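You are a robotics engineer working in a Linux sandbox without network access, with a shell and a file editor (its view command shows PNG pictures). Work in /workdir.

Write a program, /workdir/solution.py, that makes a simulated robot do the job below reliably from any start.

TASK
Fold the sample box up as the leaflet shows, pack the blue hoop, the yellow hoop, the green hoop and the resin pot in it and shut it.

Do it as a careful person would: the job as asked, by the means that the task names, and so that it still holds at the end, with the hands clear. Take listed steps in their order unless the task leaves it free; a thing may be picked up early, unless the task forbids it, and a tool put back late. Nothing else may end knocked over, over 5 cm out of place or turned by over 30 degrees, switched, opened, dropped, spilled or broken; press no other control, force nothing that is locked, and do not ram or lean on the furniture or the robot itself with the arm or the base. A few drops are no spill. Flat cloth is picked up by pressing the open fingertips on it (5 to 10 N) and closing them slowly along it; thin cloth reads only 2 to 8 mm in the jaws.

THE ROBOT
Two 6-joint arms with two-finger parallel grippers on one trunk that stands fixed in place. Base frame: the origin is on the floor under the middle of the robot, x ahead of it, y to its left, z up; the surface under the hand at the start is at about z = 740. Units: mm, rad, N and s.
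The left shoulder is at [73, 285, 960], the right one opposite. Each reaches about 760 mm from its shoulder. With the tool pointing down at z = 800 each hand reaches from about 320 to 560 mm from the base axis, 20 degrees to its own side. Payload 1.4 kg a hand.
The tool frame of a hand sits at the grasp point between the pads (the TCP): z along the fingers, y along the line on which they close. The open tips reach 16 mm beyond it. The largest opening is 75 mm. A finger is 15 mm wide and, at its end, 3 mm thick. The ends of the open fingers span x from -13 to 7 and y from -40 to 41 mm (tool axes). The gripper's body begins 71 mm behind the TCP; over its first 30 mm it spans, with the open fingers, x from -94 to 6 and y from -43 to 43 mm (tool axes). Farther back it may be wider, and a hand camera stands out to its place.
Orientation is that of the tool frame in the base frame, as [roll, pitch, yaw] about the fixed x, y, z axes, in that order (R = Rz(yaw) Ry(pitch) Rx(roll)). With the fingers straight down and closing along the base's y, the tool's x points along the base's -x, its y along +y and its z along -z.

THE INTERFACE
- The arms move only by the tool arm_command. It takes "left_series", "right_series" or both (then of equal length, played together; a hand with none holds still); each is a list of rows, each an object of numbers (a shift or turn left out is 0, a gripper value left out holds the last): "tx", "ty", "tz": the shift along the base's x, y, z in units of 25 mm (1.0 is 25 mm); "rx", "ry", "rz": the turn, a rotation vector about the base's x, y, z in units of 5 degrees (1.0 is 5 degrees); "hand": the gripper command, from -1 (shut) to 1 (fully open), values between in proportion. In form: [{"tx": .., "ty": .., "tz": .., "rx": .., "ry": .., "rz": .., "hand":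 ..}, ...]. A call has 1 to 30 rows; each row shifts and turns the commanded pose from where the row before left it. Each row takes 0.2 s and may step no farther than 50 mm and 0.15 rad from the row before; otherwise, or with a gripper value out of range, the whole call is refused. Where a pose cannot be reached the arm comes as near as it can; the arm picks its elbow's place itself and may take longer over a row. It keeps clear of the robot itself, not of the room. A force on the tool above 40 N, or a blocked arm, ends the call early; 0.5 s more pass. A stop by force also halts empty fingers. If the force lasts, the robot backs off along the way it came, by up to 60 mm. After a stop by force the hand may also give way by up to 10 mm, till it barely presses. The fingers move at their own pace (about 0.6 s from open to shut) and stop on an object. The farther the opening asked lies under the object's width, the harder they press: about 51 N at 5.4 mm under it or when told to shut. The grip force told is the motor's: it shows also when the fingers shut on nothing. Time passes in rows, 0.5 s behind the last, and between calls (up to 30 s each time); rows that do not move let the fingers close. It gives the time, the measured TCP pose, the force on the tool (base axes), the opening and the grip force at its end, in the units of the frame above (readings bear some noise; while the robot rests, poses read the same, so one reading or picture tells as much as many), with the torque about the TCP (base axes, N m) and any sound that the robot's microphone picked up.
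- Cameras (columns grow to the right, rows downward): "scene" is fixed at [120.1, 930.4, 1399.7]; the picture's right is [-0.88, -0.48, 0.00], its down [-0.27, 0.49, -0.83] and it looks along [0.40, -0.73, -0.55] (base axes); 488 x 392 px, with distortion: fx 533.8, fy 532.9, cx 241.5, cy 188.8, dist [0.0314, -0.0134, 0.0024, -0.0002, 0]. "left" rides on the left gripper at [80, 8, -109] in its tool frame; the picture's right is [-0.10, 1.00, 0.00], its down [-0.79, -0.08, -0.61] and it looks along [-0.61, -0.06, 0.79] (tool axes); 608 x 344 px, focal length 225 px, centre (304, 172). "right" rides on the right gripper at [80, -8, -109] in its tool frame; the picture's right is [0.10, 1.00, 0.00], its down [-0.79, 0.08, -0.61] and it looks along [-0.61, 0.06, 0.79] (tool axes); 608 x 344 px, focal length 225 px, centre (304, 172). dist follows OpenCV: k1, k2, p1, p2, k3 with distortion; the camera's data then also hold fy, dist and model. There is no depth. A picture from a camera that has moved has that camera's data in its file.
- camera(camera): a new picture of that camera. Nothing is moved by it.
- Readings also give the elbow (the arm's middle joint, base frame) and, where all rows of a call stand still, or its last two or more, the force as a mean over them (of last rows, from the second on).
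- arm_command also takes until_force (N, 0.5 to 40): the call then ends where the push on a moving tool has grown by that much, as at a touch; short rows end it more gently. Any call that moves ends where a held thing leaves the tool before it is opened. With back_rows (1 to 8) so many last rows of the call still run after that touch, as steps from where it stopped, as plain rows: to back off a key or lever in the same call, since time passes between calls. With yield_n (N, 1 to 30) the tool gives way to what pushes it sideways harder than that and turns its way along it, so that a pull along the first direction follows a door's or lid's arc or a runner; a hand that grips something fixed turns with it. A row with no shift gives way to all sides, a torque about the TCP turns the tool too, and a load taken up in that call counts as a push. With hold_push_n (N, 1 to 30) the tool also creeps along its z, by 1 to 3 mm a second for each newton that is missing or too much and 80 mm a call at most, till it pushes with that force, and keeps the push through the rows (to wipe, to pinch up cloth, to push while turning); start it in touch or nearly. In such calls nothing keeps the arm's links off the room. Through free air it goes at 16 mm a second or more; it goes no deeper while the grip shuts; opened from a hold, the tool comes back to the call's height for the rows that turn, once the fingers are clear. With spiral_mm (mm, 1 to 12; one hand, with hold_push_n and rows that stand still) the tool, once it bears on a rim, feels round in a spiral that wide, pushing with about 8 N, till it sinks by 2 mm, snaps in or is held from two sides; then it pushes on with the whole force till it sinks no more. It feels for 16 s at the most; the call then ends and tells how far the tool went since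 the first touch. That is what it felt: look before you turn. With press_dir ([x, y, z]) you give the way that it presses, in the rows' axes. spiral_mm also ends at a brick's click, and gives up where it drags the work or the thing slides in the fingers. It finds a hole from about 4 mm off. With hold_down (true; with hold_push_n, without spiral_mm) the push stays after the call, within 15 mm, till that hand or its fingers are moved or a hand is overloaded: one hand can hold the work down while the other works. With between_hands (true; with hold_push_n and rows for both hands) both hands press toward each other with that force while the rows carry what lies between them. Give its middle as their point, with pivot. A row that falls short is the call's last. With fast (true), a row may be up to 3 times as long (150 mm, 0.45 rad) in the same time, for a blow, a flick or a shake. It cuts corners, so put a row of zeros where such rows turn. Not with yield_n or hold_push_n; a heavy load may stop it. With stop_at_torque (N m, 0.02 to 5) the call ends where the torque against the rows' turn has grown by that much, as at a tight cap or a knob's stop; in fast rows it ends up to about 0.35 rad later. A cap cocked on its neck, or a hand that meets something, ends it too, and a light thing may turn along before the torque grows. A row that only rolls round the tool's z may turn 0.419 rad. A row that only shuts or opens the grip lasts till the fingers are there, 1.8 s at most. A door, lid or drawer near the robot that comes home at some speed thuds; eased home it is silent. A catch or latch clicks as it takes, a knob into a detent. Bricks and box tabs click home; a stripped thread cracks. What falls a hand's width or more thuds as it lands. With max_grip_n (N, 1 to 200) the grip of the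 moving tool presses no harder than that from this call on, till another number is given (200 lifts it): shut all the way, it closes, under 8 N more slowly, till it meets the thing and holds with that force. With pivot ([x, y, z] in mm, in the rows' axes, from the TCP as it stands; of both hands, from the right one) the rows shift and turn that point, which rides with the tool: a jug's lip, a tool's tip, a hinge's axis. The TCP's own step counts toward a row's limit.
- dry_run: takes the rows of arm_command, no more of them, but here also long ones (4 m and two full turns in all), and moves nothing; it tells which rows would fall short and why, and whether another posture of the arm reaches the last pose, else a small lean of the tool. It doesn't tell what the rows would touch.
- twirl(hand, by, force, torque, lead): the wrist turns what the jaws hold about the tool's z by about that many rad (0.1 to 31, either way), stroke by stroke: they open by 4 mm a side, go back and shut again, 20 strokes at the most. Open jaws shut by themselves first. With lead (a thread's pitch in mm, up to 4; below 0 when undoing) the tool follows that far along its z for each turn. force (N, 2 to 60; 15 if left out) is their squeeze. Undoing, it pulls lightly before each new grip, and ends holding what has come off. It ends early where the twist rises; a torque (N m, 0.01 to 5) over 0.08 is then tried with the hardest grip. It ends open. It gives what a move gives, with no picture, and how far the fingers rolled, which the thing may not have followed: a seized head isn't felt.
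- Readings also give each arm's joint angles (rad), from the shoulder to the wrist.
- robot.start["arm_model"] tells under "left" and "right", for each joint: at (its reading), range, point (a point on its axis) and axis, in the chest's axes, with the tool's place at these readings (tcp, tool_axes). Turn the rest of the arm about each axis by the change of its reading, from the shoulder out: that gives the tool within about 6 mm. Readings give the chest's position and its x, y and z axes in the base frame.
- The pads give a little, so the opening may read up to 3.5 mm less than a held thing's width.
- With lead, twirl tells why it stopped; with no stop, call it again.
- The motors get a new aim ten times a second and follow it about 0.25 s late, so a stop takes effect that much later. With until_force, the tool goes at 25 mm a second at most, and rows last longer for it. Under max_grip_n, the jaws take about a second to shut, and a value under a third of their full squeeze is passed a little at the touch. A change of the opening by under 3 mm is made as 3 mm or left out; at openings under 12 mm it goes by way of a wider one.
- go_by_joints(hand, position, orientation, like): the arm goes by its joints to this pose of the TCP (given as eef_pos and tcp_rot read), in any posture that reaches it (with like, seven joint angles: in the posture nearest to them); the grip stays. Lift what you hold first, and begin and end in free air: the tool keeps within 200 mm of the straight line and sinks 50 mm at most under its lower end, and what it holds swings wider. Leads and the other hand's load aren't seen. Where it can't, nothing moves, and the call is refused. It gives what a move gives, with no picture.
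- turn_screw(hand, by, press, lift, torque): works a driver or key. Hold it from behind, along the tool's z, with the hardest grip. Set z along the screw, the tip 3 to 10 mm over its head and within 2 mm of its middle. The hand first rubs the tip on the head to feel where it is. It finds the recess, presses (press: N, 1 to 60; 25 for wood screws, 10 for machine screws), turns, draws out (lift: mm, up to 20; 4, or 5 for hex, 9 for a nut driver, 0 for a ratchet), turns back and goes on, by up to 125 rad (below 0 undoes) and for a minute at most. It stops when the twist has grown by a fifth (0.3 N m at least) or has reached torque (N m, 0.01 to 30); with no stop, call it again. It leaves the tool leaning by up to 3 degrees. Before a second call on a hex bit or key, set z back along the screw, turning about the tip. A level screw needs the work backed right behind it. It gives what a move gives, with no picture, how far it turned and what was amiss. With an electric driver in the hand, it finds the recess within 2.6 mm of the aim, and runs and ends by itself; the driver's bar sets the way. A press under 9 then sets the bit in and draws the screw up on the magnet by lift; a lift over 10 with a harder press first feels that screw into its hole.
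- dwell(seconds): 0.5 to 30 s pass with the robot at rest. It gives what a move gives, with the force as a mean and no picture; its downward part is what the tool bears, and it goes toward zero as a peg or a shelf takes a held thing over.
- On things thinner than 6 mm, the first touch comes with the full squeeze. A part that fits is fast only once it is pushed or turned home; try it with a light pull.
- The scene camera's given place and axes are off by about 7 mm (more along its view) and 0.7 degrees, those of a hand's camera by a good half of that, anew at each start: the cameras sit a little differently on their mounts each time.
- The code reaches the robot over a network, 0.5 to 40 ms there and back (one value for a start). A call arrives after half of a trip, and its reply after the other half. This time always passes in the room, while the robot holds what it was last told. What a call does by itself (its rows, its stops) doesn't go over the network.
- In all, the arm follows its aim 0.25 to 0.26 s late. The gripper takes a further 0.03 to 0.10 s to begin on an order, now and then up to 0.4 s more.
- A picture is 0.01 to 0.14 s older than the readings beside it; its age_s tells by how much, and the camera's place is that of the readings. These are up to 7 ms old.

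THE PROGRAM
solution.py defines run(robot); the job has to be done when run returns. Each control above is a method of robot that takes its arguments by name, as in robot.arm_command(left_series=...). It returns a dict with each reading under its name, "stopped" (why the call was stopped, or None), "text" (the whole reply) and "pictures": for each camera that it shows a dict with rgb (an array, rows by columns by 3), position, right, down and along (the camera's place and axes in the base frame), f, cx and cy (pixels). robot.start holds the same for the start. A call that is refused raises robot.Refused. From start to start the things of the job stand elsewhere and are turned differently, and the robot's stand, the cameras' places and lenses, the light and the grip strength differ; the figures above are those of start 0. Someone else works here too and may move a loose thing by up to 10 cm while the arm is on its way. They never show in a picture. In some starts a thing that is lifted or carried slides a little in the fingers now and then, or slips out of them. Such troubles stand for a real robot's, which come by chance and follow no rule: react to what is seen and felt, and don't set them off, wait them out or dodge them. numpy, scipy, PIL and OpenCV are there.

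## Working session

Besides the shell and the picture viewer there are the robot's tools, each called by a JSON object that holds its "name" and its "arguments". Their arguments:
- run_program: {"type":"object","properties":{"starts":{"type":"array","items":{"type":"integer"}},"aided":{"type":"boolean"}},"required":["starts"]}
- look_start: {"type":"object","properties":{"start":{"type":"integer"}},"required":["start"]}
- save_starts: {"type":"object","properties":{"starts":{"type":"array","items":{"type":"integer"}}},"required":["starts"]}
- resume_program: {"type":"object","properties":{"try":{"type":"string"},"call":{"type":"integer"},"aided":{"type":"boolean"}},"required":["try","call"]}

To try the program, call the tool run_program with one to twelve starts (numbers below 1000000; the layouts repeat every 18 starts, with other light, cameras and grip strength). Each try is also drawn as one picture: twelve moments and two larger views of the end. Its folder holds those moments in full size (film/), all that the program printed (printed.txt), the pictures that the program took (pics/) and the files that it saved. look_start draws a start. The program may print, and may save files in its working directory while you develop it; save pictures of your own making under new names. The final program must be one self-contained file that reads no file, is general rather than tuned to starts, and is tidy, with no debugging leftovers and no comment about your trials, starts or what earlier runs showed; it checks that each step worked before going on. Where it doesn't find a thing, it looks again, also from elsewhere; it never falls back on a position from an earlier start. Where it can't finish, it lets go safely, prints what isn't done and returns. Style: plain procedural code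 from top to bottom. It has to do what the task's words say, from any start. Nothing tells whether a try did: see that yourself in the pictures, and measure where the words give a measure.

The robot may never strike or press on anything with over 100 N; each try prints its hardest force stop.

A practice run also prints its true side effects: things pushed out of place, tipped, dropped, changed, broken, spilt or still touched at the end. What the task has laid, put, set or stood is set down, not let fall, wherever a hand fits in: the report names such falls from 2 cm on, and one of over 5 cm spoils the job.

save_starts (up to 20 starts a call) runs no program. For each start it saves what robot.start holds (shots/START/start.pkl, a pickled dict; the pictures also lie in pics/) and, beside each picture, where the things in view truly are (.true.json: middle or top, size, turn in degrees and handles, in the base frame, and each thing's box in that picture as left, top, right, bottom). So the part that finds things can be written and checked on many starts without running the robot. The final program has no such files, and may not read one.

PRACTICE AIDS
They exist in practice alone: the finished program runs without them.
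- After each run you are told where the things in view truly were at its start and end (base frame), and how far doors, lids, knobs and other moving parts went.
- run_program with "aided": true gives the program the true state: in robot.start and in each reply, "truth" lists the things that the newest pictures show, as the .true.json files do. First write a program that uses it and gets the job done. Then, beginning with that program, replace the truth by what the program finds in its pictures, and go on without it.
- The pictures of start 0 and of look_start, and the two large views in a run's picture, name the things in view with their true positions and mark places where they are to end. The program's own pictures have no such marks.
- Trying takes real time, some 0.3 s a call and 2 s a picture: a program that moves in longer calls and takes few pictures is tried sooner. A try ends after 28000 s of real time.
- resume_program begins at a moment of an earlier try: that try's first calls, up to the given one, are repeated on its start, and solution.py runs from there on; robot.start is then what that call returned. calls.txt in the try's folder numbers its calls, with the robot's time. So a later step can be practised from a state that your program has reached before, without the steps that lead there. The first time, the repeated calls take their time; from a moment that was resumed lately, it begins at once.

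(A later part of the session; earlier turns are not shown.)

```bash
cd /workdir; cat src/p2*.py
```

```text
# ---------------------------------------------------------------- the box

CARD = 2.8


def mirrored(*half):
    return [*half, *[(u, -v) for u, v in reversed(half)]]


def lay_out_panels():
    """Each panel's parent, a point of its crease, the way out from there and its outline in the flat blank."""
    panels = {
        'floor': (None, (0, 0), U, mirrored((-69.1, 86.5), (69, 86.5))),
        'front wall': ('floor', (-69.1, 0), -U, mirrored((-117, 87.5), (-69.1, 87.5))),
        'wall top': ('front wall', (-117, 0), -U, mirrored((-123.8, 83.5), (-117, 83.5))),
        'inner wall': ('wall top', (-123.8, 0), -U, mirrored((-171.3, 80.7), (-123.8, 83.5))),
        'back wall': ('floor', (69, 0), U, mirrored((69, 87), (117.4, 87))),
        'lid': ('back wall', (117.4, 0), U, mirrored((117.4, 83), (245.4, 83))),
        'lid flap': ('lid', (245.4, 0), U, mirrored((245.4, 77), (284.2, 65)))}
    for side, s in SIDE.items():
        for name, parent, crease, out, outline in (
                ('tab', 'inner wall', (-171.3, 0), -U, ((-171.3, 29), (-174.3, 31), (-174.3, 64), (-171.3, 66))),
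                ('side', 'floor', (0, 86.5), V * s, ((-67, 86.5), (-67, 135), (67, 135), (67, 86.5))),
                ('front ear', side + ' side', (-65.7, 0), -U,
                 ((-65.7, 90), (-126, 90), (-126, 122.5), (-104.5, 133), (-65.7, 133))),
                ('back ear', side + ' side', (65.7, 0), U,
                 ((65.7, 90), (120.7, 90), (120.7, 122.5), (101, 133), (65.7, 133))),
                ('lid wing', 'lid', (195, 81.7), V * s,
                 ((124, 81.7), (125.5, 92), (130, 98.5), (145, 110.5), (166, 122), (222.5, 122), (237.5, 81.7)))):
            panels[f'{side} {name}'] = (parent, vec(*crease) * (1, s), out, vec(*outline) * (1, s))
    return {name: (parent, vec(*crease, CARD / 2), out, vec(*[(u, v, CARD / 2) for u, v in outline]))
            for name, (parent, crease, out, outline) in panels.items()}


def rim_of(corners):
    """Points every 4 mm round a polygon, and the rim's direction at each, which is zero at the corners."""
    points, directions = [], []
    for start, end in zip(corners, np.roll(corners, -1, 0)):
        shares = np.linspace(0, 1, 1 + int(np.linalg.norm(end - start) / 4), endpoint=False)[:, None]
        points.append(start + (end - start) * shares)
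        directions.append(unit(end - start) * (shares > 0))
    return np.vstack(points), np.vstack(directions)


PANELS = lay_out_panels()
RIMS = {name: rim_of(panel[3]) for name, panel in PANELS.items()}
FLAT = dict.fromkeys(PANELS, 0.)


def lineage(name):
    return [] if name is None else [name] + lineage(PANELS[name][0])


def panel_poses(angles):
    """For each panel, the shift and the turn that take it from the flat blank to its folded place."""
    poses = {None: (ZERO, np.eye(3))}
    for name, (parent, crease, out, _) in PANELS.items():
        shift, turn = poses[parent]
        folded = turn @ spin(np.cross(out, UP) * angles[name])
        poses[name] = (shift + turn @ crease - folded @ crease, folded)
    return poses


def set_box(x, y, yaw):
    state['box'] = (vec(x, y, TABLE), spin(UP * yaw))


def box_pose():
    origin, frame = state['box']
    return vec(origin[0], origin[1], np.arctan2(frame[1, 0], frame[0, 0]) / DEG)


# ---------------------------------------------------------------- seeing

def prepare(camera, picture):
    """A picture with its camera's pose and with maps of its light and of where it shows card (1) or none (-1)."""
    rgb, focal, centre = picture['rgb'], picture['f'], vec(picture['cx'], picture['cy'])
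    if 'dist' in picture:
        lens = vec((focal, 0, centre[0]), (0, picture['fy'], centre[1]), (0, 0, 1))
        rgb = cv2.undistort(rgb, lens, vec(*picture['dist']), None, lens * vec(1, focal / picture['fy'], 1))
    axes = spin(spin_of(vec(picture['right'], picture['down'], picture['along']).T))
    view = {'focal': focal, 'centre': centre, 'pose': (vec(*picture['position']), axes)}
    if camera in HANDS:
        tool = axes @ CAMERA_AXES[camera].T
        view['joints'] = inverse(camera, view['pose'][0] - tool @ CAMERA_PLACE[camera], tool)
        view['pose'] = true_camera(camera, view['joints'], state['errors'][camera])
    rgb = cv2.GaussianBlur(rgb.astype(np.float32), (0, 0), .7)
    if camera not in state['white']:
        state['white'][camera] = np.median(rgb[rgb[..., 2] >= np.percentile(rgb[..., 2], 85)], 0)
    rgb = view['rgb'] = rgb / state['white'][camera]
    light = view['light'] = rgb.mean(2)
    tint = view['tint'] = (rgb[..., 0] - rgb[..., 2]) / (3 * light + .15)
    card = np.clip((tint - .055) / .035, -1, 1)
    view['card'] = card * (light > np.where(card > 0, .15, .42)) * (tint < .22)
    return view


def take(camera):
    return prepare(camera, state['robot'].camera(camera=camera)['pictures'][camera])


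def project(view, pose, points):
    """The pixels of points for a camera of this pose; those behind it lie far outside the picture."""
    local = (points - pose[0]) @ pose[1]
    return view['centre'] + view['focal'] * local[..., :2] / np.maximum(local[..., 2:], 5)


def pixel_values(image, pixels):
    return map_coordinates(image, [pixels[..., 1], pixels[..., 0]], order=1, cval=0)


def outline(view, pose, angles):
    """The box's outline as the camera sees it: its points, their panels and the outward normals in the picture."""
    height, width = view['light'].shape
    mask = np.zeros((2 * height, 2 * width), np.uint8)
    poses, faces, tangents, owners = panel_poses(angles), [], [], []
    for name, (points, directions) in RIMS.items():
        shift, turn = poses[name]
        both = shift + (points[:, None] + vec(UP, -UP) * CARD / 2) @ turn.T
        ahead = (both[:, 0] - pose[0]) @ pose[1][:, 2] > 15
        if ahead.any():
            corners = (project(view, pose, both[ahead]).reshape(-1, 2) * 32).astype(np.int32)
            cv2.fillConvexPoly(mask, cv2.convexHull(corners), 1, shift=4)
        keep = ahead & directions.any(1)
        faces.append(both[keep])
        tangents.append(directions[keep] @ turn.T)
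        owners += [name] * keep.sum()
    faces, tangents = np.vstack(faces), np.vstack(tangents)
    pixels = project(view, pose, faces)
    along = project(view, pose, faces[:, 0] + tangents) - pixels[:, 0]
    normals = unit(along[:, ::-1] * (1, -1) + 1e-9)
    faces, pixels, normals = np.vstack([faces] * 2), np.vstack([pixels] * 2), np.vstack([normals, -normals])
    outer = np.arange(len(faces)), np.einsum('nfk,nk->nf', pixels, normals).argmax(1)
    covered = pixel_values(mask, 2 * (pixels[outer][:, None] + normals[:, None] * vec(-1.5, 1, 2.5, 4.5)[:, None]))
    free = (covered == (1, 0, 0, 0)).all(1)
    return faces[outer][free], np.array(owners * 2)[free], normals[free], mask[::2, ::2]


def edge_offsets(view, pixels, normals, reach):
    """How far along the normals card gives way to the table, and for which pixels it does so within reach."""
    offsets = np.arange(-reach - 3, reach + 3.1, .5)
    lines = pixels[:, None] + normals[:, None] * offsets[:, None]
    card, light, tint = (pixel_values(view[key], lines) for key in ('card', 'light', 'tint'))
    colour = tint * (light + .05)
    drop = (colour[:, 4:-8] - colour[:, 8:-4]) * (card[:, :-12] > .3) * (card[:, 12:] < -.3)
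    peak = np.clip(drop.argmax(1), 1, drop.shape[1] - 2)
    before, at, after = (drop[np.arange(len(peak)), peak + k] for k in (-1, 0, 1))
    found = (at > .015) & (at >= before) & (at >= after)
    return offsets[peak + 6] + .25 * (before - after) / np.minimum(before - 2 * at + after, -1e-5), found


def fit_box(view, pose, angles, pivot, spread, bends, reaches):
    """Fits the box's outline to a picture; gives the camera's pose in the box's frame, the angles and the support.

    The box may turn about the pivot and shift, with the spread as standard deviations, and its creases may
    give by the bends. The support is the number of outline points on an edge, and their share.
    """
    spread = np.r_[spread, list(bends.values())]
    change, fitted, turned = np.zeros(len(spread)), pose, dict(angles)
    for reach in reaches:
        points, owners, normals, _ = outline(view, fitted, turned)
        pixels = project(view, fitted, points)
        offsets, found = edge_offsets(view, pixels, normals, reach)
        inward = ((pixels - view['centre']) * normals).sum(1) / view['focal']
        depth = (points - fitted[0]) @ fitted[1][:, 2]
        slope = np.c_[normals, -inward] @ fitted[1].T * (view['focal'] / depth)[:, None]
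        columns, poses = [np.cross(points - pivot, slope) * DEG, slope], panel_poses(turned)
        for name in bends:
            (shift, turn), (_, crease, out, _) = poses[name], PANELS[name]
            moved = np.isin(owners, [other for other in PANELS if name in lineage(other)])
            columns.append(np.cross(points - shift - turn @ crease, slope) @ turn @ np.cross(out, UP) * DEG * moved)
        slopes, step = np.column_stack(columns), 0 * change
        for _ in range(4):
            weighted = slopes.T * found / (1 + ((offsets - slopes @ step) / (.3 + reach / 6)) ** 2) / (1 + reach / 2)
            step = np.linalg.solve(weighted @ slopes + np.diag(spread ** -2), weighted @ offsets - change / spread ** 2)
        change += step
        back = spin(-change[:3])
        fitted = (pivot + back @ (pose[0] - pivot - change[3:6]), back @ pose[1])
        turned.update({name: angles[name] + bend for name, bend in zip(bends, change[6:])})
    beside = pixel_values(view['card'], pixels[:, None] + normals[:, None] * vec(-3, 3)[:, None])
    support = (found & (abs(offsets) < 1.5)).sum()
    return fitted, turned, (support, support / max(1, support, (abs(beside) > .3).all(1).sum()))


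def search(view, image, inside, outside, around, reach, step, turns):
    """The place (x, y, yaw) round a given one at which a shape has the image high inside and low outside."""
    shifts = np.arange(-reach, reach + .1, step)
    places = vec(*itertools.product(around[0] + shifts, around[1] + shifts, [TABLE]))
    image, best = cv2.GaussianBlur(image, (0, 0), 1.5), (-np.inf,)
    for yaw in around[2] + turns:
        pixels = project(view, view['pose'], places[:, None] + np.vstack([inside, outside]) @ spin(UP * yaw).T)
        values = cv2.remap(image, pixels.astype(np.float32), None, cv2.INTER_NEAREST)
        scores = values[:, :len(inside)].mean(1) - values[:, len(inside):].mean(1)
        best = max(best, (scores.max(), *places[scores.argmax(), :2], yaw))
    return vec(*best[1:])


def search_box(view, reach, step, turns):
    """Looks for the box, folded as it is, round the place where it was."""
    above = {'focal': 400, 'centre': vec(300, 300), 'light': np.zeros((600, 600))}
    eye = to_box(*view['pose'])[0]
    pose = (eye, axes_of(unit(np.cross(U, U * 55 - eye)), unit(U * 55 - eye)))
    above['focal'] = np.linalg.norm(eye - U * 55) * .8
    points, _, normals, _ = outline(above, pose, state['angles'])
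    points, aside = points[::4], normals[::4] @ pose[1][:, :2].T
    sight = points - eye
    aside = unit(aside - sight * aside[:, 2:] / sight[:, 2:]) * (4 + .6 * step)
    set_box(*search(view, view['card'], points - aside, points + aside, box_pose(), reach, step, turns))


def fit_flat(view):
    """The pose of the camera over the flat blank, from the picture alone, or None."""
    pose = to_box(*view['pose'])
    pivot = pose[0] + pose[1][:, 2] * 150
    pose, _, (count, share) = fit_box(view, pose, FLAT, pivot, vec(4, 4, 4, 25, 25, 25), {},
                                      (30, 30, 20, 20, 12, 8, 5, 3, 3, 3))
    return pose if count > 70 and share > .75 else None


def fingertips(view):
    """The pixels of the open fingers' tips, in a hand's own picture."""
    tips = []
    for left in (215, 335):
        patch = cv2.resize(view['light'][125:185, left:left + 60], None, fx=4, fy=4)
        dark = patch < (np.percentile(patch[-20:], 8) + min(np.median(patch[:20]), .7)) / 2
        dark = cv2.morphologyEx(dark.astype(np.uint8), cv2.MORPH_OPEN, np.ones((7, 7)))
        count, labels, stats, _ = cv2.connectedComponentsWithStats(dark)
        if count < 2:
            return np.full((2, 2), np.nan)
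        rows, columns = np.nonzero(labels == 1 + stats[1:, cv2.CC_STAT_AREA].argmax())
        tips.append((left + (columns[rows < rows.min() + 14].mean() + .5) / 4 - .5, 124.5 + rows.min() / 4))
    return vec(*tips)


def solve_errors(sightings):
    """Finds the errors of both arms and the blank's place that best explain the views of the blank."""
    tip_corners = vec((6.5, -39.4, 16), (6.5, 39.4, 16))
    usual = np.r_[[3] * 6, [10] * 3, [.5] * 3, [4] * 3]

    def misfits(guess):
        set_box(*guess[:3])
        out = []
        for hand, errors in zip(HANDS, guess[3:].reshape(2, -1)):
            out.append(errors / usual)
            for view in sightings[hand]:
                (place, axes), seen = to_box(*true_camera(hand, view['joints'], errors)), view['seen']
                out += [spin_of(seen[1] @ axes.T) / .3, place - seen[0] + 150 * (axes - seen[1])[:, 2]]
            if sightings[hand]:
                mount = (CAMERA_PLACE[hand] + errors[12:], spin(errors[9:12]) @ CAMERA_AXES[hand])
                tips = np.nanmedian([view['tips'] for view in sightings[hand]], 0)
                out.append(np.nan_to_num(project(sightings[hand][0], mount, tip_corners) - tips).ravel() / .4)
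        return np.concatenate(out)

    guess = np.r_[box_pose(), state['errors']['left'], state['errors']['right']]
    guess = least_squares(misfits, guess, loss='soft_l1', f_scale=2, x_scale=np.r_[10, 10, 2, usual, usual],
                          max_nfev=15).x
    set_box(*guess[:3])
    for hand, errors in zip(HANDS, guess[3:].reshape(2, -1)):
        q = joints_for(hand, *state[hand]['aim'])
        state['errors'][hand] = errors
        tcp, axes = true_tool(hand, q, errors)
        state[hand]['aim'] = (tcp + axes @ TIP, axes)


def viewpoints(hand, count):
    """Poses from which the hand's camera sees the blank well, in postures as unlike each other as can be."""
    random = np.random.default_rng(0)
    axes = ATTITUDES[random.integers(len(ATTITUDES), size=6000)]
    tips = random.uniform((-130, -130, 60), (130, 130, 110), (len(axes), 3))
    eyes, sights = tips + axes @ (CAMERA_PLACE[hand] - TIP), axes @ CAMERA_AXES[hand]
    corners = np.vstack([PANELS[name][3] for name in PANELS if 'ear' in name or 'wing' in name or 'wall' in name])
    local = (corners - eyes[:, None]) @ sights
    x, y = local[..., 0] / np.maximum(local[..., 2], 1), local[..., 1] / np.maximum(local[..., 2], 1)
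    shown = ((abs(x) < 1.3) & (y > -.72) & (y < np.where(abs(x) < .7, 0, .3))).mean(1)
    good = (lean(axes[:, 2, 2]) > 52) & (postures(hand, tips[:, None], axes[:, None])[:, 0] > .12)
    spheres = postures(hand, tips, axes, 75)
    good &= ((spheres[..., 0] - spheres[..., 3] > 175) | (spheres[..., 2] - spheres[..., 3] > 870)).all(1)
    good &= shown >= min(.6, np.percentile(shown[good], 60))
    tips, axes = tips[good], axes[good]
    joints = vec(*[joints_for(hand, *to_base(*pose)) for pose in zip(tips, axes)]) * (1, 1.5, 1, 1.5, 1.5, .6)
    chosen = [int(np.argmax(shown[good] - .3 * np.linalg.norm(joints - joints.mean(0), axis=1)))]
    while len(chosen) < count:
        chosen.append(cdist(joints, joints[chosen]).min(1).argmax())
    chosen[1:] = sorted(chosen[1:], key=lambda index: joints[index, 5])
    return [(tips[index], axes[index]) for index in chosen]


def find_blank():
    """Finds the flat blank and measures on it how the arms and their cameras differ from their readings."""
    sightings = {hand: [] for hand in HANDS}
    first = {camera: prepare(camera, picture) for camera, picture in state['robot'].start['pictures'].items()}
    for hand in HANDS:
        if hand == 'right':
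            park('left')
        else:
            set_box(400, 100, 0)
            search_box(first['scene'], 260, 13, np.arange(0, 360, 5))
            park('right')
        for pose in viewpoints(hand, 9):
            travel(hand, *pose, 75)
            view, before = take(hand), state['box']
            if len(sightings[hand]) < 2:
                search_box(view, 72, 8, np.arange(-12, 13, 3))
            view.update(seen=fit_flat(view), tips=fingertips(view))
            state['box'] = before
            if view['seen']:
                sightings[hand].append(view)
                solve_errors(sightings)
        if len(sightings[hand]) < 5:
            raise RuntimeError('the flat blank was not found')
    park('right')


def likeliest_angle(view, pose, angles, name):
    """The angle of a panel at which the box best covers the card in the picture; in doubt, the expected one."""
    trials = angles[name] + np.arange(-120, 61, 3)
    trials = trials[trials >= (-60 if 'ear' in name else -2)]
    scores = vec(*[(outline(view, pose, {**angles, name: angle})[3] * view['card']).sum() for angle in trials])
    return trials[np.argmax(scores - 2 * abs(trials - angles[name]))]


def look(hand, *doubtful):
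    """Measures the box's place and angles with a hand's camera; the doubtful panels may be at any angle."""
    view, before = take(hand), state['box']
    spread = vec(.4, .4, 3, 8, 8, 1.5)
    bends = {name: 4 for name, angle in state['angles'].items() if angle or name in doubtful}
    for reach, step, turn in ((0, 0, 0), (36, 6, 12), (130, 10, 45)):
        state['box'] = before
        if reach:
            search_box(view, reach, step, np.arange(-turn, turn + 1, 3))
        tip, angles = where(hand)[0], dict(state['angles'])
        pose = fit_box(view, to_box(*view['pose']), angles, tip, spread, {}, (14, 10, 6))[0]
        for name in doubtful:
            angles[name] = likeliest_angle(view, pose, angles, name)
        pose, angles, (count, share) = fit_box(view, pose, angles, tip, spread, bends, (8, 5, 3, 3))
        state['support'] = count, share
        if count > 35 and share > .65:
            frame, tip = view['pose'][1] @ pose[1].T, measured(hand)[0]
            yaw = np.arctan2(frame[1, 0], frame[0, 0]) / DEG
            set_box(*(tip - spin(UP * yaw) @ (pose[0] + (tip - view['pose'][0]) @ frame))[:2], yaw)
            state['angles'] = angles
            return True
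    state['box'] = before
    return False


def viewpoint(hands, target, distance):
    """The hand and its pose from which the camera best looks down on a point, ahead of the fingers."""
    plans = []
    for hand in hands:
        sights = ATTITUDES @ CAMERA_AXES[hand] @ unit(vec(0, -.3, 1))
        tips = target - distance * sights - ATTITUDES @ (CAMERA_PLACE[hand] - TIP)
        costs = 90 - lean(sights[:, 2]) + 8 * np.linalg.norm(ATTITUDES - aim_of(hand)[1], axis=(1, 2))
        cost, index = cheapest(hand, tips[:, None], ATTITUDES[:, None], costs, margin=.1)
        plans.append((cost, hand, tips[index], ATTITUDES[index]))
    return min(plans, key=lambda plan: plan[0])[1:]


def view_from_above(hand, target, distance):
    _, tip, axes = viewpoint([hand], target, distance)
    rise(hand, min(tip[2], 90))
    travel(hand, tip, axes)


def observe(hand, *doubtful):
    """Looks at the box from where the hand is and, where that isn't enough, from elsewhere."""
    if look(hand, *doubtful):
        return
    for target, distance in ((U * 20, 330), (U * 70, 400), (-U * 30, 400)):
        view_from_above(hand, target, distance)
        if look(hand, *doubtful):
            return
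    raise RuntimeError('the box was lost from sight')


BOARD = vec(80, 85, 8)


def match_board(view, around, reach, step, turns):
    """The place of the grey board in a picture, near a given one."""
    grey = np.clip((.76 - view['light']) / .08, -1, 1) * (view['light'] > .36)
    grey = np.where(view['card'] > .5, -1, grey).astype(np.float32)
    square = rim_of(vec((-80, -80, 0), (-80, 80, 0), (80, 80, 0), (80, -80, 0)))[0][::4] / 80
    inside, outside = (square * (BOARD + margin) + UP * BOARD[2] for margin in (-2 - step * .7, 2 + step * .7))
    return search(view, grey, inside, outside, around, reach, step, turns)


def find_board():
    """Finds the board with the things, to the right of the blank, so that the box can be kept clear of it."""
    board = box_pose() * (1, 1, 0) - (0, 270, 0)
    for reach, step, turns in ((180, 12, np.arange(0, 90, 9)), (60, 6, np.arange(0, 180, 6))):
        view_from_above('right', to_box(vec(*board[:2], TABLE), DOWN)[0], 380)
        view = take('right')
        board = match_board(view, board, reach, step, turns)
    state['board'] = match_board(view, board, 8, 2, np.arange(-4, 5, 2))
```

```bash
cd /workdir; cat src/p3.py src/p4.py src/p5.py src/p9.py
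```

```text
# ---------------------------------------------------------------- folding a flat panel up

def rest_angle(angle):
    """The angle to which a crease springs back after a fold to this one."""
    return .583 * (angle - 14.6)


def panel_length(name):
    _, crease, out, corners = PANELS[name]
    return ((corners - crease) @ out).max()


def compass_pose(name, stance, inset, opening, roll, press=0, height=0):
    """The waypoint with the inner fingertip inset from a panel's crease and the hand rolled inward about it."""
    (_, crease, out, _), (side, slant, offset) = PANELS[name], stance
    inner = crease - out * inset + np.cross(UP, out) * offset + UP * (CARD / 2 + height + 2 * sin(max(roll, 0)))
    axes = axes_of(side * ray(out, roll), ray(out, roll - 90)) @ spin(-V * slant)
    tip = inner + ray(out, roll) * opening / 2 - axes[:, 0] * 4 * np.sign(slant)
    return tip, axes, np.r_[-UP * press, np.cross(inner - tip, -UP * press) * np.interp(roll, (-2, 4), (.3, 1))]


def compass_arc(length, inset, start, goal, most=38):
    """Rows of (panel's angle, hand's roll, opening) in which the outer finger takes a panel toward the goal."""
    rows, roll, half = [], np.interp(start, (40, 55), (-2.6, 3)), CARD / 2
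    for angle in np.arange(start, max(start + 5, goal) + .1):
        x, z = inset + length * cos(angle), length * sin(angle) - half
        if not rows:
            depth = z * cos(roll) - x * sin(roll)
        sticking = (np.arctan2(z, x) - np.arcsin(min(1, depth / np.hypot(x, z)))) / DEG
        on_face = np.arctan2(.68 * length * sin(angle) - half * cos(angle) - half,
                             inset + .68 * length * cos(angle) + half * sin(angle)) / DEG
        if sticking > most and angle - most < 55:
            break
        if rows and angle < 100:
            roll = min(most, max(roll, sticking, min(roll + 2, angle - 60)))
        elif rows:
            roll = min(most, np.clip(on_face, roll - 1, roll + 1))
        edge = x * cos(roll) + z * sin(roll)
        if edge < 3:
            break
        rows.append((angle, roll, edge + half * sin(angle - roll) if angle < 90 + roll else
                     (inset * sin(angle) + half * (1 + cos(angle))) / sin(angle - roll)))
    return vec(*rows)


def compass_plan(name, goal):
    """The inset and the arc of the next pass over a panel."""
    length, start = panel_length(name), max(0, state['angles'][name])
    inset = min(length + 6, 67 - length * cos(start)) if start > 10 else 3 if name == 'inner wall' else 7
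    return inset, compass_arc(length, inset, start, min(goal, 82 if start < 30 else 132 if inset < length - 9 else 180))


def compass_pass(hand, name, stance, inset, arc):
    """Presses the inner fingertip on the card while the outer finger folds the panel, and lets it spring back."""
    def pose(opening, roll, press=0):
        return compass_pose(name, stance, inset, opening, roll, press, height)

    def bite(angle, roll):
        return np.interp(angle - roll, (50, 65), (1, 0))

    (start, roll, opening), height, slack = arc[0], 0, 0
    wide, heavy = min(75, opening + 9), 28 if 'side' in name else 19
    tip, axes, _ = pose(wide, roll)
    travel(hand, tip - axes[:, 2] * 55, axes, wide)
    height = touch(hand, tip, axes)
    if height > 6:
        return let_go(hand)
    go(hand, [pose(wide, roll, 13)])
    if start < 45:
        go(hand, [pose(opening + 2, roll, 13)], opening=25, max_grip_n=10)
        slack = grip(hand, 25, 10) - opening
    pace = np.maximum(abs(np.diff(arc[:, 1])) / np.where(arc[1:, 1] < 3, 1.2, 3.5), abs(np.diff(arc[:, 2])) / 3.1)
    pace = np.r_[0, np.cumsum(pace)]
    rows = vec(*[np.interp(np.linspace(0, pace[-1], int(pace[-1]) + 2), pace, column) for column in arc.T]).T
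    for part in np.array_split(rows, min(len(rows), max(3, len(rows) // 6))):
        way = [(*pose(opening + slack * bite(angle, roll), roll, np.interp(angle, (125, 145), (19, heavy))),
                opening + (slack - 3) * bite(angle, roll)) for angle, roll, opening in part]
        go(hand, way, step=9, max_grip_n=10 if part[0, 0] - part[0, 1] < 55 else 22)
        if bite(*part[-1, :2]) == 1:
            slack = opening_of(hand) - part[-1, 2]
    rest = state['angles'][name] = max(start, rest_angle(arc[-1, 0]))
    back = [(opening + slack * bite(angle, roll), roll) for angle, roll, opening in rows[::-1] if angle > rest + 3]
    go(hand, [(*pose(opening, roll, 12), opening) for opening, roll in back], step=9, max_grip_n=200)
    wide = min(75, back[-1][0] + 8)
    tip, axes, push = pose(wide, back[-1][1], 6)
    go(hand, [(tip, axes, push, wide), (tip - axes[:, 2] * 5, axes), (tip - axes[:, 2] * 50, axes)], step=12)


def fold(name, goal, enough):
    """Folds a panel in passes as far as the goal, until it stays at an angle that is enough."""
    def trial(*stance):
        return [compass_pose(name, stance, *pose) for pose in
                ((7, 65, -2.5), (20, 55, 38), (45, 25, 38), (7, 65, 0, 0, 72), (70, 75, 5, 0, 145))]

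    offsets = (0,) if name == 'inner wall' or 'wing' in name else (-30, 0, 30)
    _, hand, stance, _ = choose(HANDS, [(1, -1), range(-15, 36, 5), offsets], trial,
                                lambda side, slant, offset: abs(slant - 14) * .4 + abs(offset) * .2, opening=70)
    park(OTHER[hand])
    for _ in range(9):
        hover(hand, *compass_pose(name, stance, 70, 75, 5)[:2], 75, 150)
        observe(hand, name, *[ear for ear in PANELS if PANELS[ear][0] == name and state['angles'][name] > 70])
        if state['angles'][name] >= enough:
            return
        compass_pass(hand, name, stance, *compass_plan(name, goal))
    raise RuntimeError(f'the {name} does not stay up')


def raise_sides():
    for side in HANDS:
        fold(side + ' side', 162, 82)


def raise_wings_and_flap():
    for side in HANDS:
        fold(side + ' lid wing', 176, 89)
    fold('lid flap', 110, 47)


# ---------------------------------------------------------------- sliding the box

def rim_points():
    poses = panel_poses(state['angles'])
    return np.vstack([poses[name][0] + points @ poses[name][1].T for name, (points, _) in RIMS.items()])


def route(*places):
    """Places (x, y, yaw) in small steps from where the box is through the given ones."""
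    stops = [box_pose()]
    for place in places:
        stops += list(np.linspace(stops[-1], place, 2 + int((abs(place - stops[-1]) / (25, 25, 10)).max()))[1:])
    return stops


def board_gap(place, points):
    """How far these points of the box are from the board with the box at this place."""
    x, y, yaw = state['board']
    local = (vec(place[0] - x, place[1] - y, 0) + points @ spin(UP * place[2]).T) @ spin(UP * yaw)
    return np.linalg.norm(np.maximum(abs(local) - BOARD, 0)[:, :2], axis=1).min()


def clear_route(nearest, *places):
    """The route through places (x, yaw), at the least y from the nearest on that keeps the box off the board."""
    points = rim_points()
    room = min(18, board_gap(box_pose(), points) - 1)
    for y in range(nearest, 300, 5):
        stops = route(*[vec(x, y, yaw) for x, yaw in places])
        if min(board_gap(stop, points) for stop in stops) >= room:
            return stops
    raise RuntimeError('there is no room to slide the box')


def carry(stops):
    """Pinches a side wall and slides the box along a route."""
    def pinch_way(side, u, flip, slant):
        tip, axes = vec(u, side * 86.5, 29), spin(V * slant) @ axes_of(V * flip)
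        way = [(shift + turn @ tip, turn @ axes) for shift, turn in moves]
        return [(tip + UP * 50, axes), *way, (way[-1][0] + UP * 50, way[-1][1])]

    moves = [(to_box(vec(x, y, TABLE), DOWN)[0], spin(UP * (yaw - stops[0][2]))) for x, y, yaw in stops]
    _, hand, _, way = choose(HANDS, [(1, -1), (-25, 0, 25), (1, -1), range(-30, 31, 10)], pinch_way,
                             lambda side, u, flip, slant: abs(slant) * .3 + abs(u) * .1, opening=36)
    park(OTHER[hand])
    hover(hand, *way[0], 40)
    go(hand, way[1:2], step=15)
    grip(hand, 0, 15)
    go(hand, way[2:-1], step=20, turn=7, settle=True)
    grip(hand, 36)
    go(hand, way[-1:])
    set_box(*stops[-1])
    view_from_above(hand, U * 30, 330)
    observe(hand)


def slide_box(nearest, *places):
    """Brings the box to the last of the places (x, yaw), by way of the others while it has yet to turn."""
    for _ in range(4):
        stops = clear_route(nearest, *(places if abs(box_pose()[2] - places[-1][1]) > 25 else places[-1:]))
        if (abs(stops[-1] - stops[0]) < (12, 20, 5)).all():
            return
        carry(stops)
    raise RuntimeError('the box could not be brought within reach')


def bring_front_within_reach():
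    state['first x'] = box_pose()[0]
    slide_box(70, (max(415, state['first x'] - 55), -20))


def bring_lid_within_reach():
    near = max(280, state['first x'] - 70)
    slide_box(-20, (near, 10), (near, 70), (max(365, state['first x'] - 80), 90))


# ---------------------------------------------------------------- the ears

def ear_frame(side, end, angle):
    """With a side at this angle: its ear's foot, and the ways up its crease, on along the side and inward."""
    return vec(end * 65.7, side * 86.5, CARD / 2), ray(V * side, angle), U * end, ray(V * side, angle + 90)


def twist_way(side, end, start, flip, slant, stop):
    """The way in which an ear, pinched by its faces, is turned inward with its side held upright."""
    way = []
    for angle in np.linspace(start, stop, 9):
        foot, up, flat, inward = ear_frame(side, end, np.interp(angle, (-5, 20), (90, 84)))
        out = flat * cos(angle) + inward * sin(angle)
        axes = spin(np.cross(out, up) * slant) @ axes_of(flip * np.cross(up, out), -up)
        way.append((foot + 22 * up + out * (38 + .3 * slant + 5 * axes[:, 0] @ out), axes))
    return way


def sweep_point(side, end, flip, slant, angle, opening, clear=0):
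    """The waypoint with one open finger on the back of an ear and the other inside the side wall."""
    wall = 91 if clear < 0 else np.interp(angle, (20, 60, 120, 165), (84, 78, 80, 91))
    foot, up, flat, inward = ear_frame(side, end, wall)
    axes = spin(np.cross(U, up) * slant) @ axes_of(flip * inward, -up)
    blade = vec(*[(x, y * flip, -back) for back in (0, 15 / cos(slant)) for x in (-4.5 - .95 * back, 4)
                  for y in (-1, 1 + .2 * back)]) @ axes.T
    blade -= np.outer(blade @ up, up)
    out, normal = flat * cos(angle) + inward * sin(angle), inward * cos(angle) - flat * sin(angle)
    weights = np.exp(blade @ (normal - .5 * out * (angle < 45)) / 2)
    contact = weights @ blade / weights.sum()
    tip = foot + 30 * up + 38 * out - contact - normal * (CARD / 2 + clear + ((blade - contact) @ normal).max())
    push = normal * angle / 50 if angle <= 120 else -flat * 3 * sin(angle)
    return tip - inward * (opening / 2 + 1), axes, push * (clear == 0), opening


def twist_ear(name, side, end):
    start = state['angles'][name]
    _, hand, _, way = choose(HANDS, [(1, -1), range(-20, 31, 5), (60, 70, 80, 90)],
                             lambda *options: twist_way(side, end, start, *options),
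                             lambda flip, slant, stop: abs(slant) * .3 + (90 - stop) * .4, opening=50)
    park(OTHER[hand])
    tip, axes = way[0]
    hover(hand, tip - axes[:, 2] * 45, axes, 50)
    go(hand, [(tip - axes[:, 2] * 40, axes), (tip, axes)], step=15, settle=True)
    grip(hand, 0, 25)
    go(hand, way[1:] + way[-2:-5:-1], step=6)
    grip(hand, 40)
    go(hand, [(way[-4][0] + UP * 55, way[-4][1])])
    state['angles'][name] = 38
    return hand


def sweep_ear(name, side, end):
    def trial(*stance):
        way = [sweep_point(side, end, *stance, angle, 56) for angle in (0, 90, 160)]
        return way + [(way[0][0] + UP * 45, way[0][1])]

    _, hand, stance, _ = choose(HANDS, [(1, -1), range(-10, 36, 5)], trial,
                                lambda flip, slant: abs(slant - (24 if end < 0 else 10)) * .5, opening=56)
    park(OTHER[hand])
    tip, axes = sweep_point(side, end, *stance, 0, 56, 3)[:2]
    hover(hand, tip - axes[:, 2] * 40, axes, 56)
    go(hand, [(tip - axes[:, 2] * 35, axes), (tip, axes)], step=15, settle=True)
    go(hand, [sweep_point(side, end, *stance, angle, 56) for angle in range(15, 106, 15)], step=6)
    go(hand, [sweep_point(side, end, *stance, *step) for step in
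              ((120, 45), (135, 36), (150, 27), (165, 17), (172, 12))], step=4)
    way = [sweep_point(side, end, *stance, *step, -.1) for step in
           ((150, 25), (135, 33), (120, 39), (100, 44), (70, 44))]
    go(hand, way, step=6)
    go(hand, [(way[-1][0] + UP * 45, axes)], step=15)
    state['angles'][name] = 86
    return hand


def fold_ears():
    for (side, sign), (end, way) in itertools.product(SIDE.items(), (('back', 1), ('front', -1))):
        name = f'{side} {end} ear'
        for _ in range(5):
            hand = (twist_ear if state['angles'][name] < 20 else sweep_ear)(name, sign, way)
            view_from_above(hand, vec(way * 30, 0, 0), 310)
            observe(hand, name)
            if state['angles'][name] > 72:
                break
        else:
            raise RuntimeError(f'the {name} does not stay folded')


# ---------------------------------------------------------------- the front wall

def across(flip, slant, tilt):
    """Tool axes that close along u, with the fingers slanted toward v and tilted toward u."""
    return spin(-V * tilt) @ spin(U * slant) @ axes_of(U * flip)


def inner_wall_point(front, total, reach):
    """A point of the inner wall, which stands at the total angle while the front wall is at its own."""
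    return vec(-69.1, 0, CARD / 2) + 47.9 * ray(-U, front) + 6.8 * ray(-U, .75 * front + .25 * total) \
        + reach * ray(-U, total)


def roll_way(start, v, flip, slant):
    """The way in which one finger lifts the inner wall and the front wall, and both close over them."""
    def edge(angle, clear=0):
        depth = np.interp(angle, (50, 76), (min(14, (47.5 * sin(start) - overhang(axes, -UP) - 2) / -axes[2, 2]), 10))
        point = inner_wall_point(0, angle, 50.5 if 29 < abs(v) < 66 else 47.5)
        return point + V * v + depth * axes[:, 2] - U * (overhang(axes, U) + .2 * depth + 1 + clear)

    axes = across(flip, slant, 24)
    way = [(edge(start, 10) - axes[:, 2] * 15, axes, ZERO, 0), (edge(start, 10), axes, ZERO, 0)]
    way += [(edge(angle), axes, U * 3, 0) for angle in np.linspace(start, 76, 8)]
    for front, total, tilt, opening in (
            (8, 84, 24, 0), (16, 94, 20, 20), (30, 110, 14, 42), (50, 125, 8, 55), (70, 143, 3, 55), (87, 162, 0, 55),
            (93, 175, 0, 55), (94, 186, 0, 55), (94, 198, 0, 52), (92, 214, 0, 45), (90, 230, 0, 35), (90, 245, 0, 26),
            (90, 257, 0, 19)):
        axes, normal = across(flip, slant, tilt), ray(-U, total + 90)
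        finger = inner_wall_point(front, total, 36) + V * v - normal * (CARD / 2 + overhang(axes, normal)
                                                                       - abs(axes[:, 1] @ normal))
        way.append((finger - flip * axes[:, 1] * (opening / 2 + 1), axes, normal * 2.5 * (total < 200), opening))
    return way


def pressing_pose(hand, spots, costs, avoid):
    """The cost and the pose with which the shut fingers best press down on one of the spots."""
    costs = costs + .5 * (90 - lean(ATTITUDES[:, 2] @ STIFF_LINE))
    (cost, index), spot = min((cheapest(hand, vec(spot, spot + UP * 30), ATTITUDES[:, None], costs, avoid,
                                        margin=.2, room=22), tuple(spot)) for spot in spots)
    return cost, (spot + UP * overhang(ATTITUDES[index], -UP), ATTITUDES[index])


def press(hand, tip, axes, force, height=75):
    """Sets the shut fingers on a spot and leaves them pressing there."""
    hover(hand, tip, axes, 0, height)
    touch(hand, tip, axes)
    go(hand, [(*aim_of(hand), -UP * force)])


def plan_roll():
    """The hand that rolls the front wall, its way, and the pose in which the other presses on the wall's crest."""
    plans = []
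    upright = lean(ATTITUDES[:, 0, 2]) + .2 * lean(ATTITUDES[:, 1, 2]) + .15 * lean(ATTITUDES[:, 1, 0])
    for hand, v in itertools.product(HANDS, (-55, -20, 20, 55)):
        cost, _, stance, way = choose([hand], [[v], (1, -1), range(-30, 31, 10)],
                                      lambda *options: roll_way(state['angles']['inner wall'], *options),
                                      lambda v, flip, slant: abs(slant) * .3, opening=50)
        if cost < 500:
            pinching = room_taken(hand, [(vec(-65, v, 22), way[-1][1])], 9)
            spots = [vec(-62.8, -np.sign(v) * far, 53) for far in (45, 70)]
            more, pose = pressing_pose(OTHER[hand], spots, upright, pinching)
            plans.append((cost + more, hand, stance, pose))
    if not plans:
        raise RuntimeError('the front wall is out of reach')
    return min(plans, key=lambda plan: plan[0])[1:]


def lift_inner_wall():
    fold('inner wall', 82, 26)


def roll_front_wall():
    hand, stance, crest = state['roll'] = plan_roll()
    helper, way = OTHER[hand], roll_way(state['angles']['inner wall'], *stance)
    walls = np.array([(*to_base(point, DOWN)[0], 0) for point in rim_points()[::2] if point[2] > 30])
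    spots = [vec(u, -np.sign(stance[0]) * v, CARD) for u in (0, 30) for v in (20, 45)]
    _, pose = pressing_pose(helper, spots, 0, np.vstack([room_taken(hand, way[1::3], 50), walls]))
    hover(hand, *way[0][:2], 0)
    press(helper, *pose, 24)
    go(hand, way[:1], settle=True)
    go(hand, way[1:2], settle=True)
    for part in (way[2:10], way[10:14], way[14:17], way[17:20], way[20:]):
        go(hand, part, step=5)
    grip(hand, 0, 40)
    grip(hand, 0, 10)
    let_go(helper)


def lock_front_wall():
    hand, stance, crest = state['roll']
    helper, clicks = OTHER[hand], state['clicks']
    press(helper, *crest, 18)
    tip, axes = aim_of(helper)
    go(helper, [(tip, axes, -UP * 26)])
    grip(hand, 22)
    for force in (29, 32, 35):
        if state['clicks'] == clicks:
            go(helper, [(tip, axes, -UP * force)])
    state['angles'].update({'front wall': 90, 'wall top': 90, 'inner wall': 90})


# ---------------------------------------------------------------- the job

def begin(robot):
    state.update(robot=robot, reply=robot.start, clicks=0, white={}, angles=dict(FLAT),
                 errors={hand: np.zeros(15) for hand in HANDS})
    for hand in HANDS:
        restart(hand)
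```

```bash
cd /workdir; cat hooks.py solution.py vis.py; grep -n "^def " prim2.py
```

```text
"""dev only: logging, dumps, checkpoints"""
import sys,pickle,inspect,time,traceback,numpy as np,shutil
import box as b
np.set_printoptions(precision=1,suppress=True,linewidth=220)
H={'n':0,'truth':{},'G':None,'verbose':False}; LOG=open('log.txt','w'); shutil.copy('/workdir/box.py','box_used.py')
def short(n): return ''.join(w[0] for w in n.replace('lid wing','wing').split())
def true_angles(): return {n:t['now'] for n,t in H['truth'].items() if 'now' in t}
def true_pose():
    t=H['truth'].get('sample box')
    if not t: return None
    p=np.r_[t['centre'][:2],t['yaw']+90]
    if H['G'] is not None: e,t0=H['G']; p=np.r_[e[:2]+b.spin(b.UP*(e[2]-t0[2]))[:2,:2]@(p[:2]-t0[:2]),p[2]+e[2]-t0[2]]
    return p
def angs(): return ' '.join(f'{short(n)}={a:.0f}' for n,a in sorted(true_angles().items()) if abs(a)>.5)
def log(*a,show=False):
    print(*a,file=LOG,flush=True)
    if show or H['verbose']: print(*a)
def caller():
    fs=[f for f in inspect.stack(0) if f.filename.endswith('box.py') or f.filename.endswith('solution.py')]
    fs=[f for f in fs if f.function not in ('command','drive','go','take')]
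    return '<'.join(f'{f.function}:{f.lineno}' for f in fs[:2])
class Proxy:
    def __init__(s,r): s.r=r; s.start=r.start; s.Refused=r.Refused; s.note(r.start)
    def note(s,r):
        if 'truth' in r: H['truth'].update({t['name'].replace('sample box ',''):t for t in r['truth']})
    def __getattr__(s,name):
        def f(**kw):
            r=getattr(s.r,name)(**kw); H['n']+=1; s.note(r)
            if name=='camera':
                H['pic']=r['pictures'][kw['camera']]; return r
            old=b.state['reply']; b.state['reply']=r; out=[H['n'],f"{r['clock']:.0f}s",caller()]
            for h in b.HANDS:
                if h+'_series' in kw and 'box' in b.state:
                    p,R=b.where(h); a,Q=b.aim_of(h)
                    out+=[h[0].upper(),len(kw[h+'_series']),a,'e',p-a,'F',(r[h+'_wrist_force']@b.state['box'][1]).round(0),f"o{r[h+'_opening']:.1f} g{r[h+'_grip_force']:.0f}"]
            txt=[l[:170] for l in r['text'].split('\n') if 'heard' in l or 'out of reach' in l]
            stop=r['stopped'] or ''; bad=stop and 'as was asked' not in stop
            log(*out,'|',angs(),*txt,stop[:90] if bad else '')
            if bad or txt: print('!',*out[:3],*txt,stop[:90] if bad else '')
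            b.state['reply']=old
            return r
        return f
def snapshot(): return {k:v for k,v in b.state.items() if k not in ('robot','reply')}
_look=b.look
def look(hand,*names):
    st=pickle.dumps(dict(snapshot(),reply={k:v for k,v in b.state['reply'].items() if k not in ('pictures','truth')})); ok=_look(hand,*names); tp=true_pose(); ta=true_angles()
    pickle.dump(dict(state=st,hand=hand,names=names,pic=H['pic'],pose=tp,angles=ta,things=H['truth']),open(f"look{H['n']:03d}.pkl",'wb'))
    e=b.box_pose()-tp if tp is not None else 0
    log(H['n'],'LOOK',hand[0],caller(),ok,'%d %.2f'%b.state['support'],b.box_pose(),'err',e,*[f"{short(n)}={a:.0f}/{ta.get(n,0):.0f}" for n,a in b.state['angles'].items() if n in names or abs(a-ta.get(n,a))>4],show=not ok or abs(np.max(abs(e)))>3 or any(abs(b.state['angles'][n]-ta.get(n,0))>6 for n in names))
    if H.get('cheat'):
        b.state['angles'].update({n:(a if abs(a)>.5 else 0.) for n,a in ta.items() if n in b.PANELS and abs(a-b.state['angles'][n])>5})
        if not ok: b.set_box(*tp)
        return True
    return ok
b.look=look
_choose=b.choose
def choose(*a,**k):
    r=_choose(*a,**k); log('CHOOSE',caller(),f'{r[0]:.0f}',*r[1:3],show=r[0]>45); return r
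b.choose=choose
def save(name):
    pickle.dump((snapshot(),H['n'],H['G'],H['truth']),open(name+'.pkl','wb')); log('SAVED',name,'call',H['n'],time.strftime('%H:%M'),f"{b.state['reply']['clock']:.0f}s",b.box_pose(),angs(),show=True)
def start(robot,saved=None,**opts):
    H.update(opts); b.begin(Proxy(robot))
    if saved:
        st,H['n'],H['G'],t=pickle.load(open('/workdir/runs/'+saved+'.pkl','rb')); b.state.update(st); H['truth']={**t,**H['truth']}
def steps(*names):
    for n in names:
        try: getattr(b,n)()
        except Exception: print(traceback.format_exc(limit=-2)); return False
        if n=='find_blank' and H['truth']:
            tp=true_pose(); H['G']=(b.box_pose(),tp); log('frame',b.box_pose()-tp,*b.state['errors'].values())
        save(n)
    return True
import sys; sys.path.insert(0,'/workdir')
from hooks import *
def run(robot):
    start(robot,cheat=True)
    steps('find_blank','find_board','raise_sides','bring_front_within_reach','fold_ears','lift_inner_wall','roll_front_wall','lock_front_wall')
"""vis.py RUN look... -> v/a.png overlay of the fitted outline"""
import sys,glob,pickle,types,cv2,numpy as np
import box as b
np.set_printoptions(precision=1,suppress=True,linewidth=200)
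def load(f):
    d=pickle.load(open(f,'rb')); b.state.clear(); b.state.update(pickle.loads(d['state']))
    b.state['robot']=types.SimpleNamespace(camera=lambda camera:{'pictures':{camera:d['pic']}}); return d
def overlay(d,z=1.5):
    fits=[]; f0=b.fit_box
    def spy(*a): r=f0(*a); fits.append(r); return r
    b.fit_box=spy; ok=b.look(d['hand'],*d['names']); b.fit_box=f0
    v=b.prepare(d['hand'],d['pic']); pose,ang,sup=fits[-1]
    im=cv2.resize((255*(d['pic']['rgb'][...,::-1]/255)**.75).astype('u1'),None,fx=z,fy=z,interpolation=cv2.INTER_CUBIC)
    P=b.outline(v,pose,ang)[0]
    for p in b.project(v,pose,P): cv2.circle(im,tuple(int(x) for x in np.clip((p+.5)*z-.5,-999,9999).round()),1,(0,0,255),-1)
    print(ok,np.array(sup),b.box_pose()-d['pose'],*[f"{n}={a:.0f}/{d['angles'].get(n,0):.0f}" for n,a in b.state['angles'].items() if abs(a)>1])
    return im[:int(290*z)][::-1,::-1]
if __name__=='__main__':
    run=sorted(glob.glob(f'runs/{sys.argv[1]}*'))[0]; ims=[overlay(load(f'{run}/look{int(n):03d}.pkl'),1.5 if len(sys.argv)<5 else 1) for n in sys.argv[2:]]
    c=1 if len(ims)<3 else 2
    while len(ims)%c: ims.append(ims[0]*0)
    cv2.imwrite('v/a.png',np.vstack([np.hstack(ims[r:r+c]) for r in range(0,len(ims),c)]))
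4:def A(*x): return np.array(x,float)
5:def unit(v): v=np.array(v,float); return v/np.linalg.norm(v)
6:def setopen(h,o,**kw): return grip(h,o/37.5-1,**kw)
7:def locate():
9:def angle(n): return S['truth'][n]['now']
10:def look(h,say=True):
13:def go(h,way,**kw):
17:def at(h): p,R=now(h); return tobox(p),S['B'][1].T@R
18:def aim(h): p,R=S['aim'][h]; return tobox(p),S['B'][1].T@R
19:def grid():
28:def support(R,n): return (CORN@R.T@n).max()
29:def shape(o):
36:def spheres(h,p,R,o=0):
43:def gap(X,Y):
47:def best(h,P,R,cost,avoid=(),o=0,need=.15,room=15):
68:def deg(x): return np.degrees(np.arcsin(np.clip(x,-1,1)))
70:def body(h): return spheres(h,*aim(h),S['last'][h+'_opening'])
71:def goto(h,P,R,o=0,z=75):
75:def touch(h,P,R):
79:def holdplan(h,spots,avoid):
84:def hold(h,P,R,N=22):
86:def letgo(h,z=75):
89:def panel(name):
92:def span(I,T,s,lam):
95:def tell(h,how,t):
98:def liftplan(h,name,avoid=(),roll=32,X=16):
103:def lift(h,name,how,roll=32,X=16,cycles=3):
118:def sweepplan(h,name,avoid=(),alpha=24):
122:def sweep(h,name,R,goal,a0,H=3):
135:def hinge(side,end,sa):
138:def earname(side,end): return f"{'left' if side>0 else 'right'} {'back' if end>0 else 'front'} ear"
139:def blade(s):
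142:def twistway(side,end,s,lam,b0,b1):
148:def twistplan(h,side,end,b0,avoid=()):
152:def twist(h,way):
157:def earway(side,end,s,lam,r=38,hh=30):
165:def earplan(h,side,end,avoid=()):
170:def ear(h,point):
177:def slide(h,to):
184:def moved(to,k):
187:def carry(to,sa):
205:def park(h):
209:def chain(a,t,r):
213:def wallway(s,lam,a0=15):
222:def wallplan(h,avoid=()):
226:def wall(h,way):
234:def nudge(h,side):
240:def fine(*n): print(*[f"{k}={S['truth'][k]['now']}" for k in n if k in S['truth']])
241:def sounds(r): return [l for l in r['text'].split('\n') if 'click' in l or 'sound' in l]
243:def crease(name,goal,spots,cycles=2):
251:def wallway2(s,lam,v,a0=15):
253:def pressplan(g,v,avoid):
257:def wallplan2(h,a0=15):
267:def tabs(r,h):
270:def wall2(h,way):
275:def lift(h,name,how,rolls=(36,40,40),X=7,say=True):
290:def hold(h,P,R,N=27):
292:def sweep(h,name,R,goal,a0,H=3):
303:def crease(name,goal,spots,rolls=(36,40,40)):
311:def resync(h,p):
313:def arc(L,X,a0,goal,top):
325:def compass(h,name,how,X,a0,goal,top=38):
344:def fold(h,name,goal):
349:def uz(t): return A(np.cos(t*D),0,np.sin(t*D))
350:def lidpoint(lam,s,d=0,b=None):
353:def across(s,lam,t): return ry(-t*D)@ex(A(lam*D,0,0))@np.array([np.cross(A(s,0,0),-UP),A(s,0,0),-UP]).T
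354:def choose(h,opts,make,cost,avoid=(),o=0):
358:def shut(h,g):
383:def duo(ways,**kw):
386:def lidstate(*a): pic('scene'); print(*a,*[f"{''.join(w[0] for w in n.split())}={angle(n)}" for n in ('back wall','lid','lid flap','left lid wing','right lid wing') if n in S['truth']],S['truth']['sample box']['centre'],S['truth']['sample box']['yaw'],S['truth']['sample box'].get('tilt'))
387:def along(s,t): return ry(-t*D)@np.array([np.cross(A(0,s,0),-UP),A(0,s,0),-UP]).T
388:def shut(h,g):
407:def tuck(h,g,hw,sw):
415:def shut(h,g):
434:def tuck(h,g,hw,sw):
443:def lidpoint(lam,s,d=0):
445:def shut(h,g):
464:def tuck(h,g,hw,sw):
473:def shut(h,g,phi=60):
497:def tuck(h,g,hw,sw):
507:def compass(h,name,how,X,a0,goal,top=38):
527:def fold(h,name,goal,a=0):
532:def tuck(h,g,hw,sw,phi=54):
545:def tuck(h,g,hw,sw,phi=54):
563:def tuck(h,g,hw,sw,phi=54):
```

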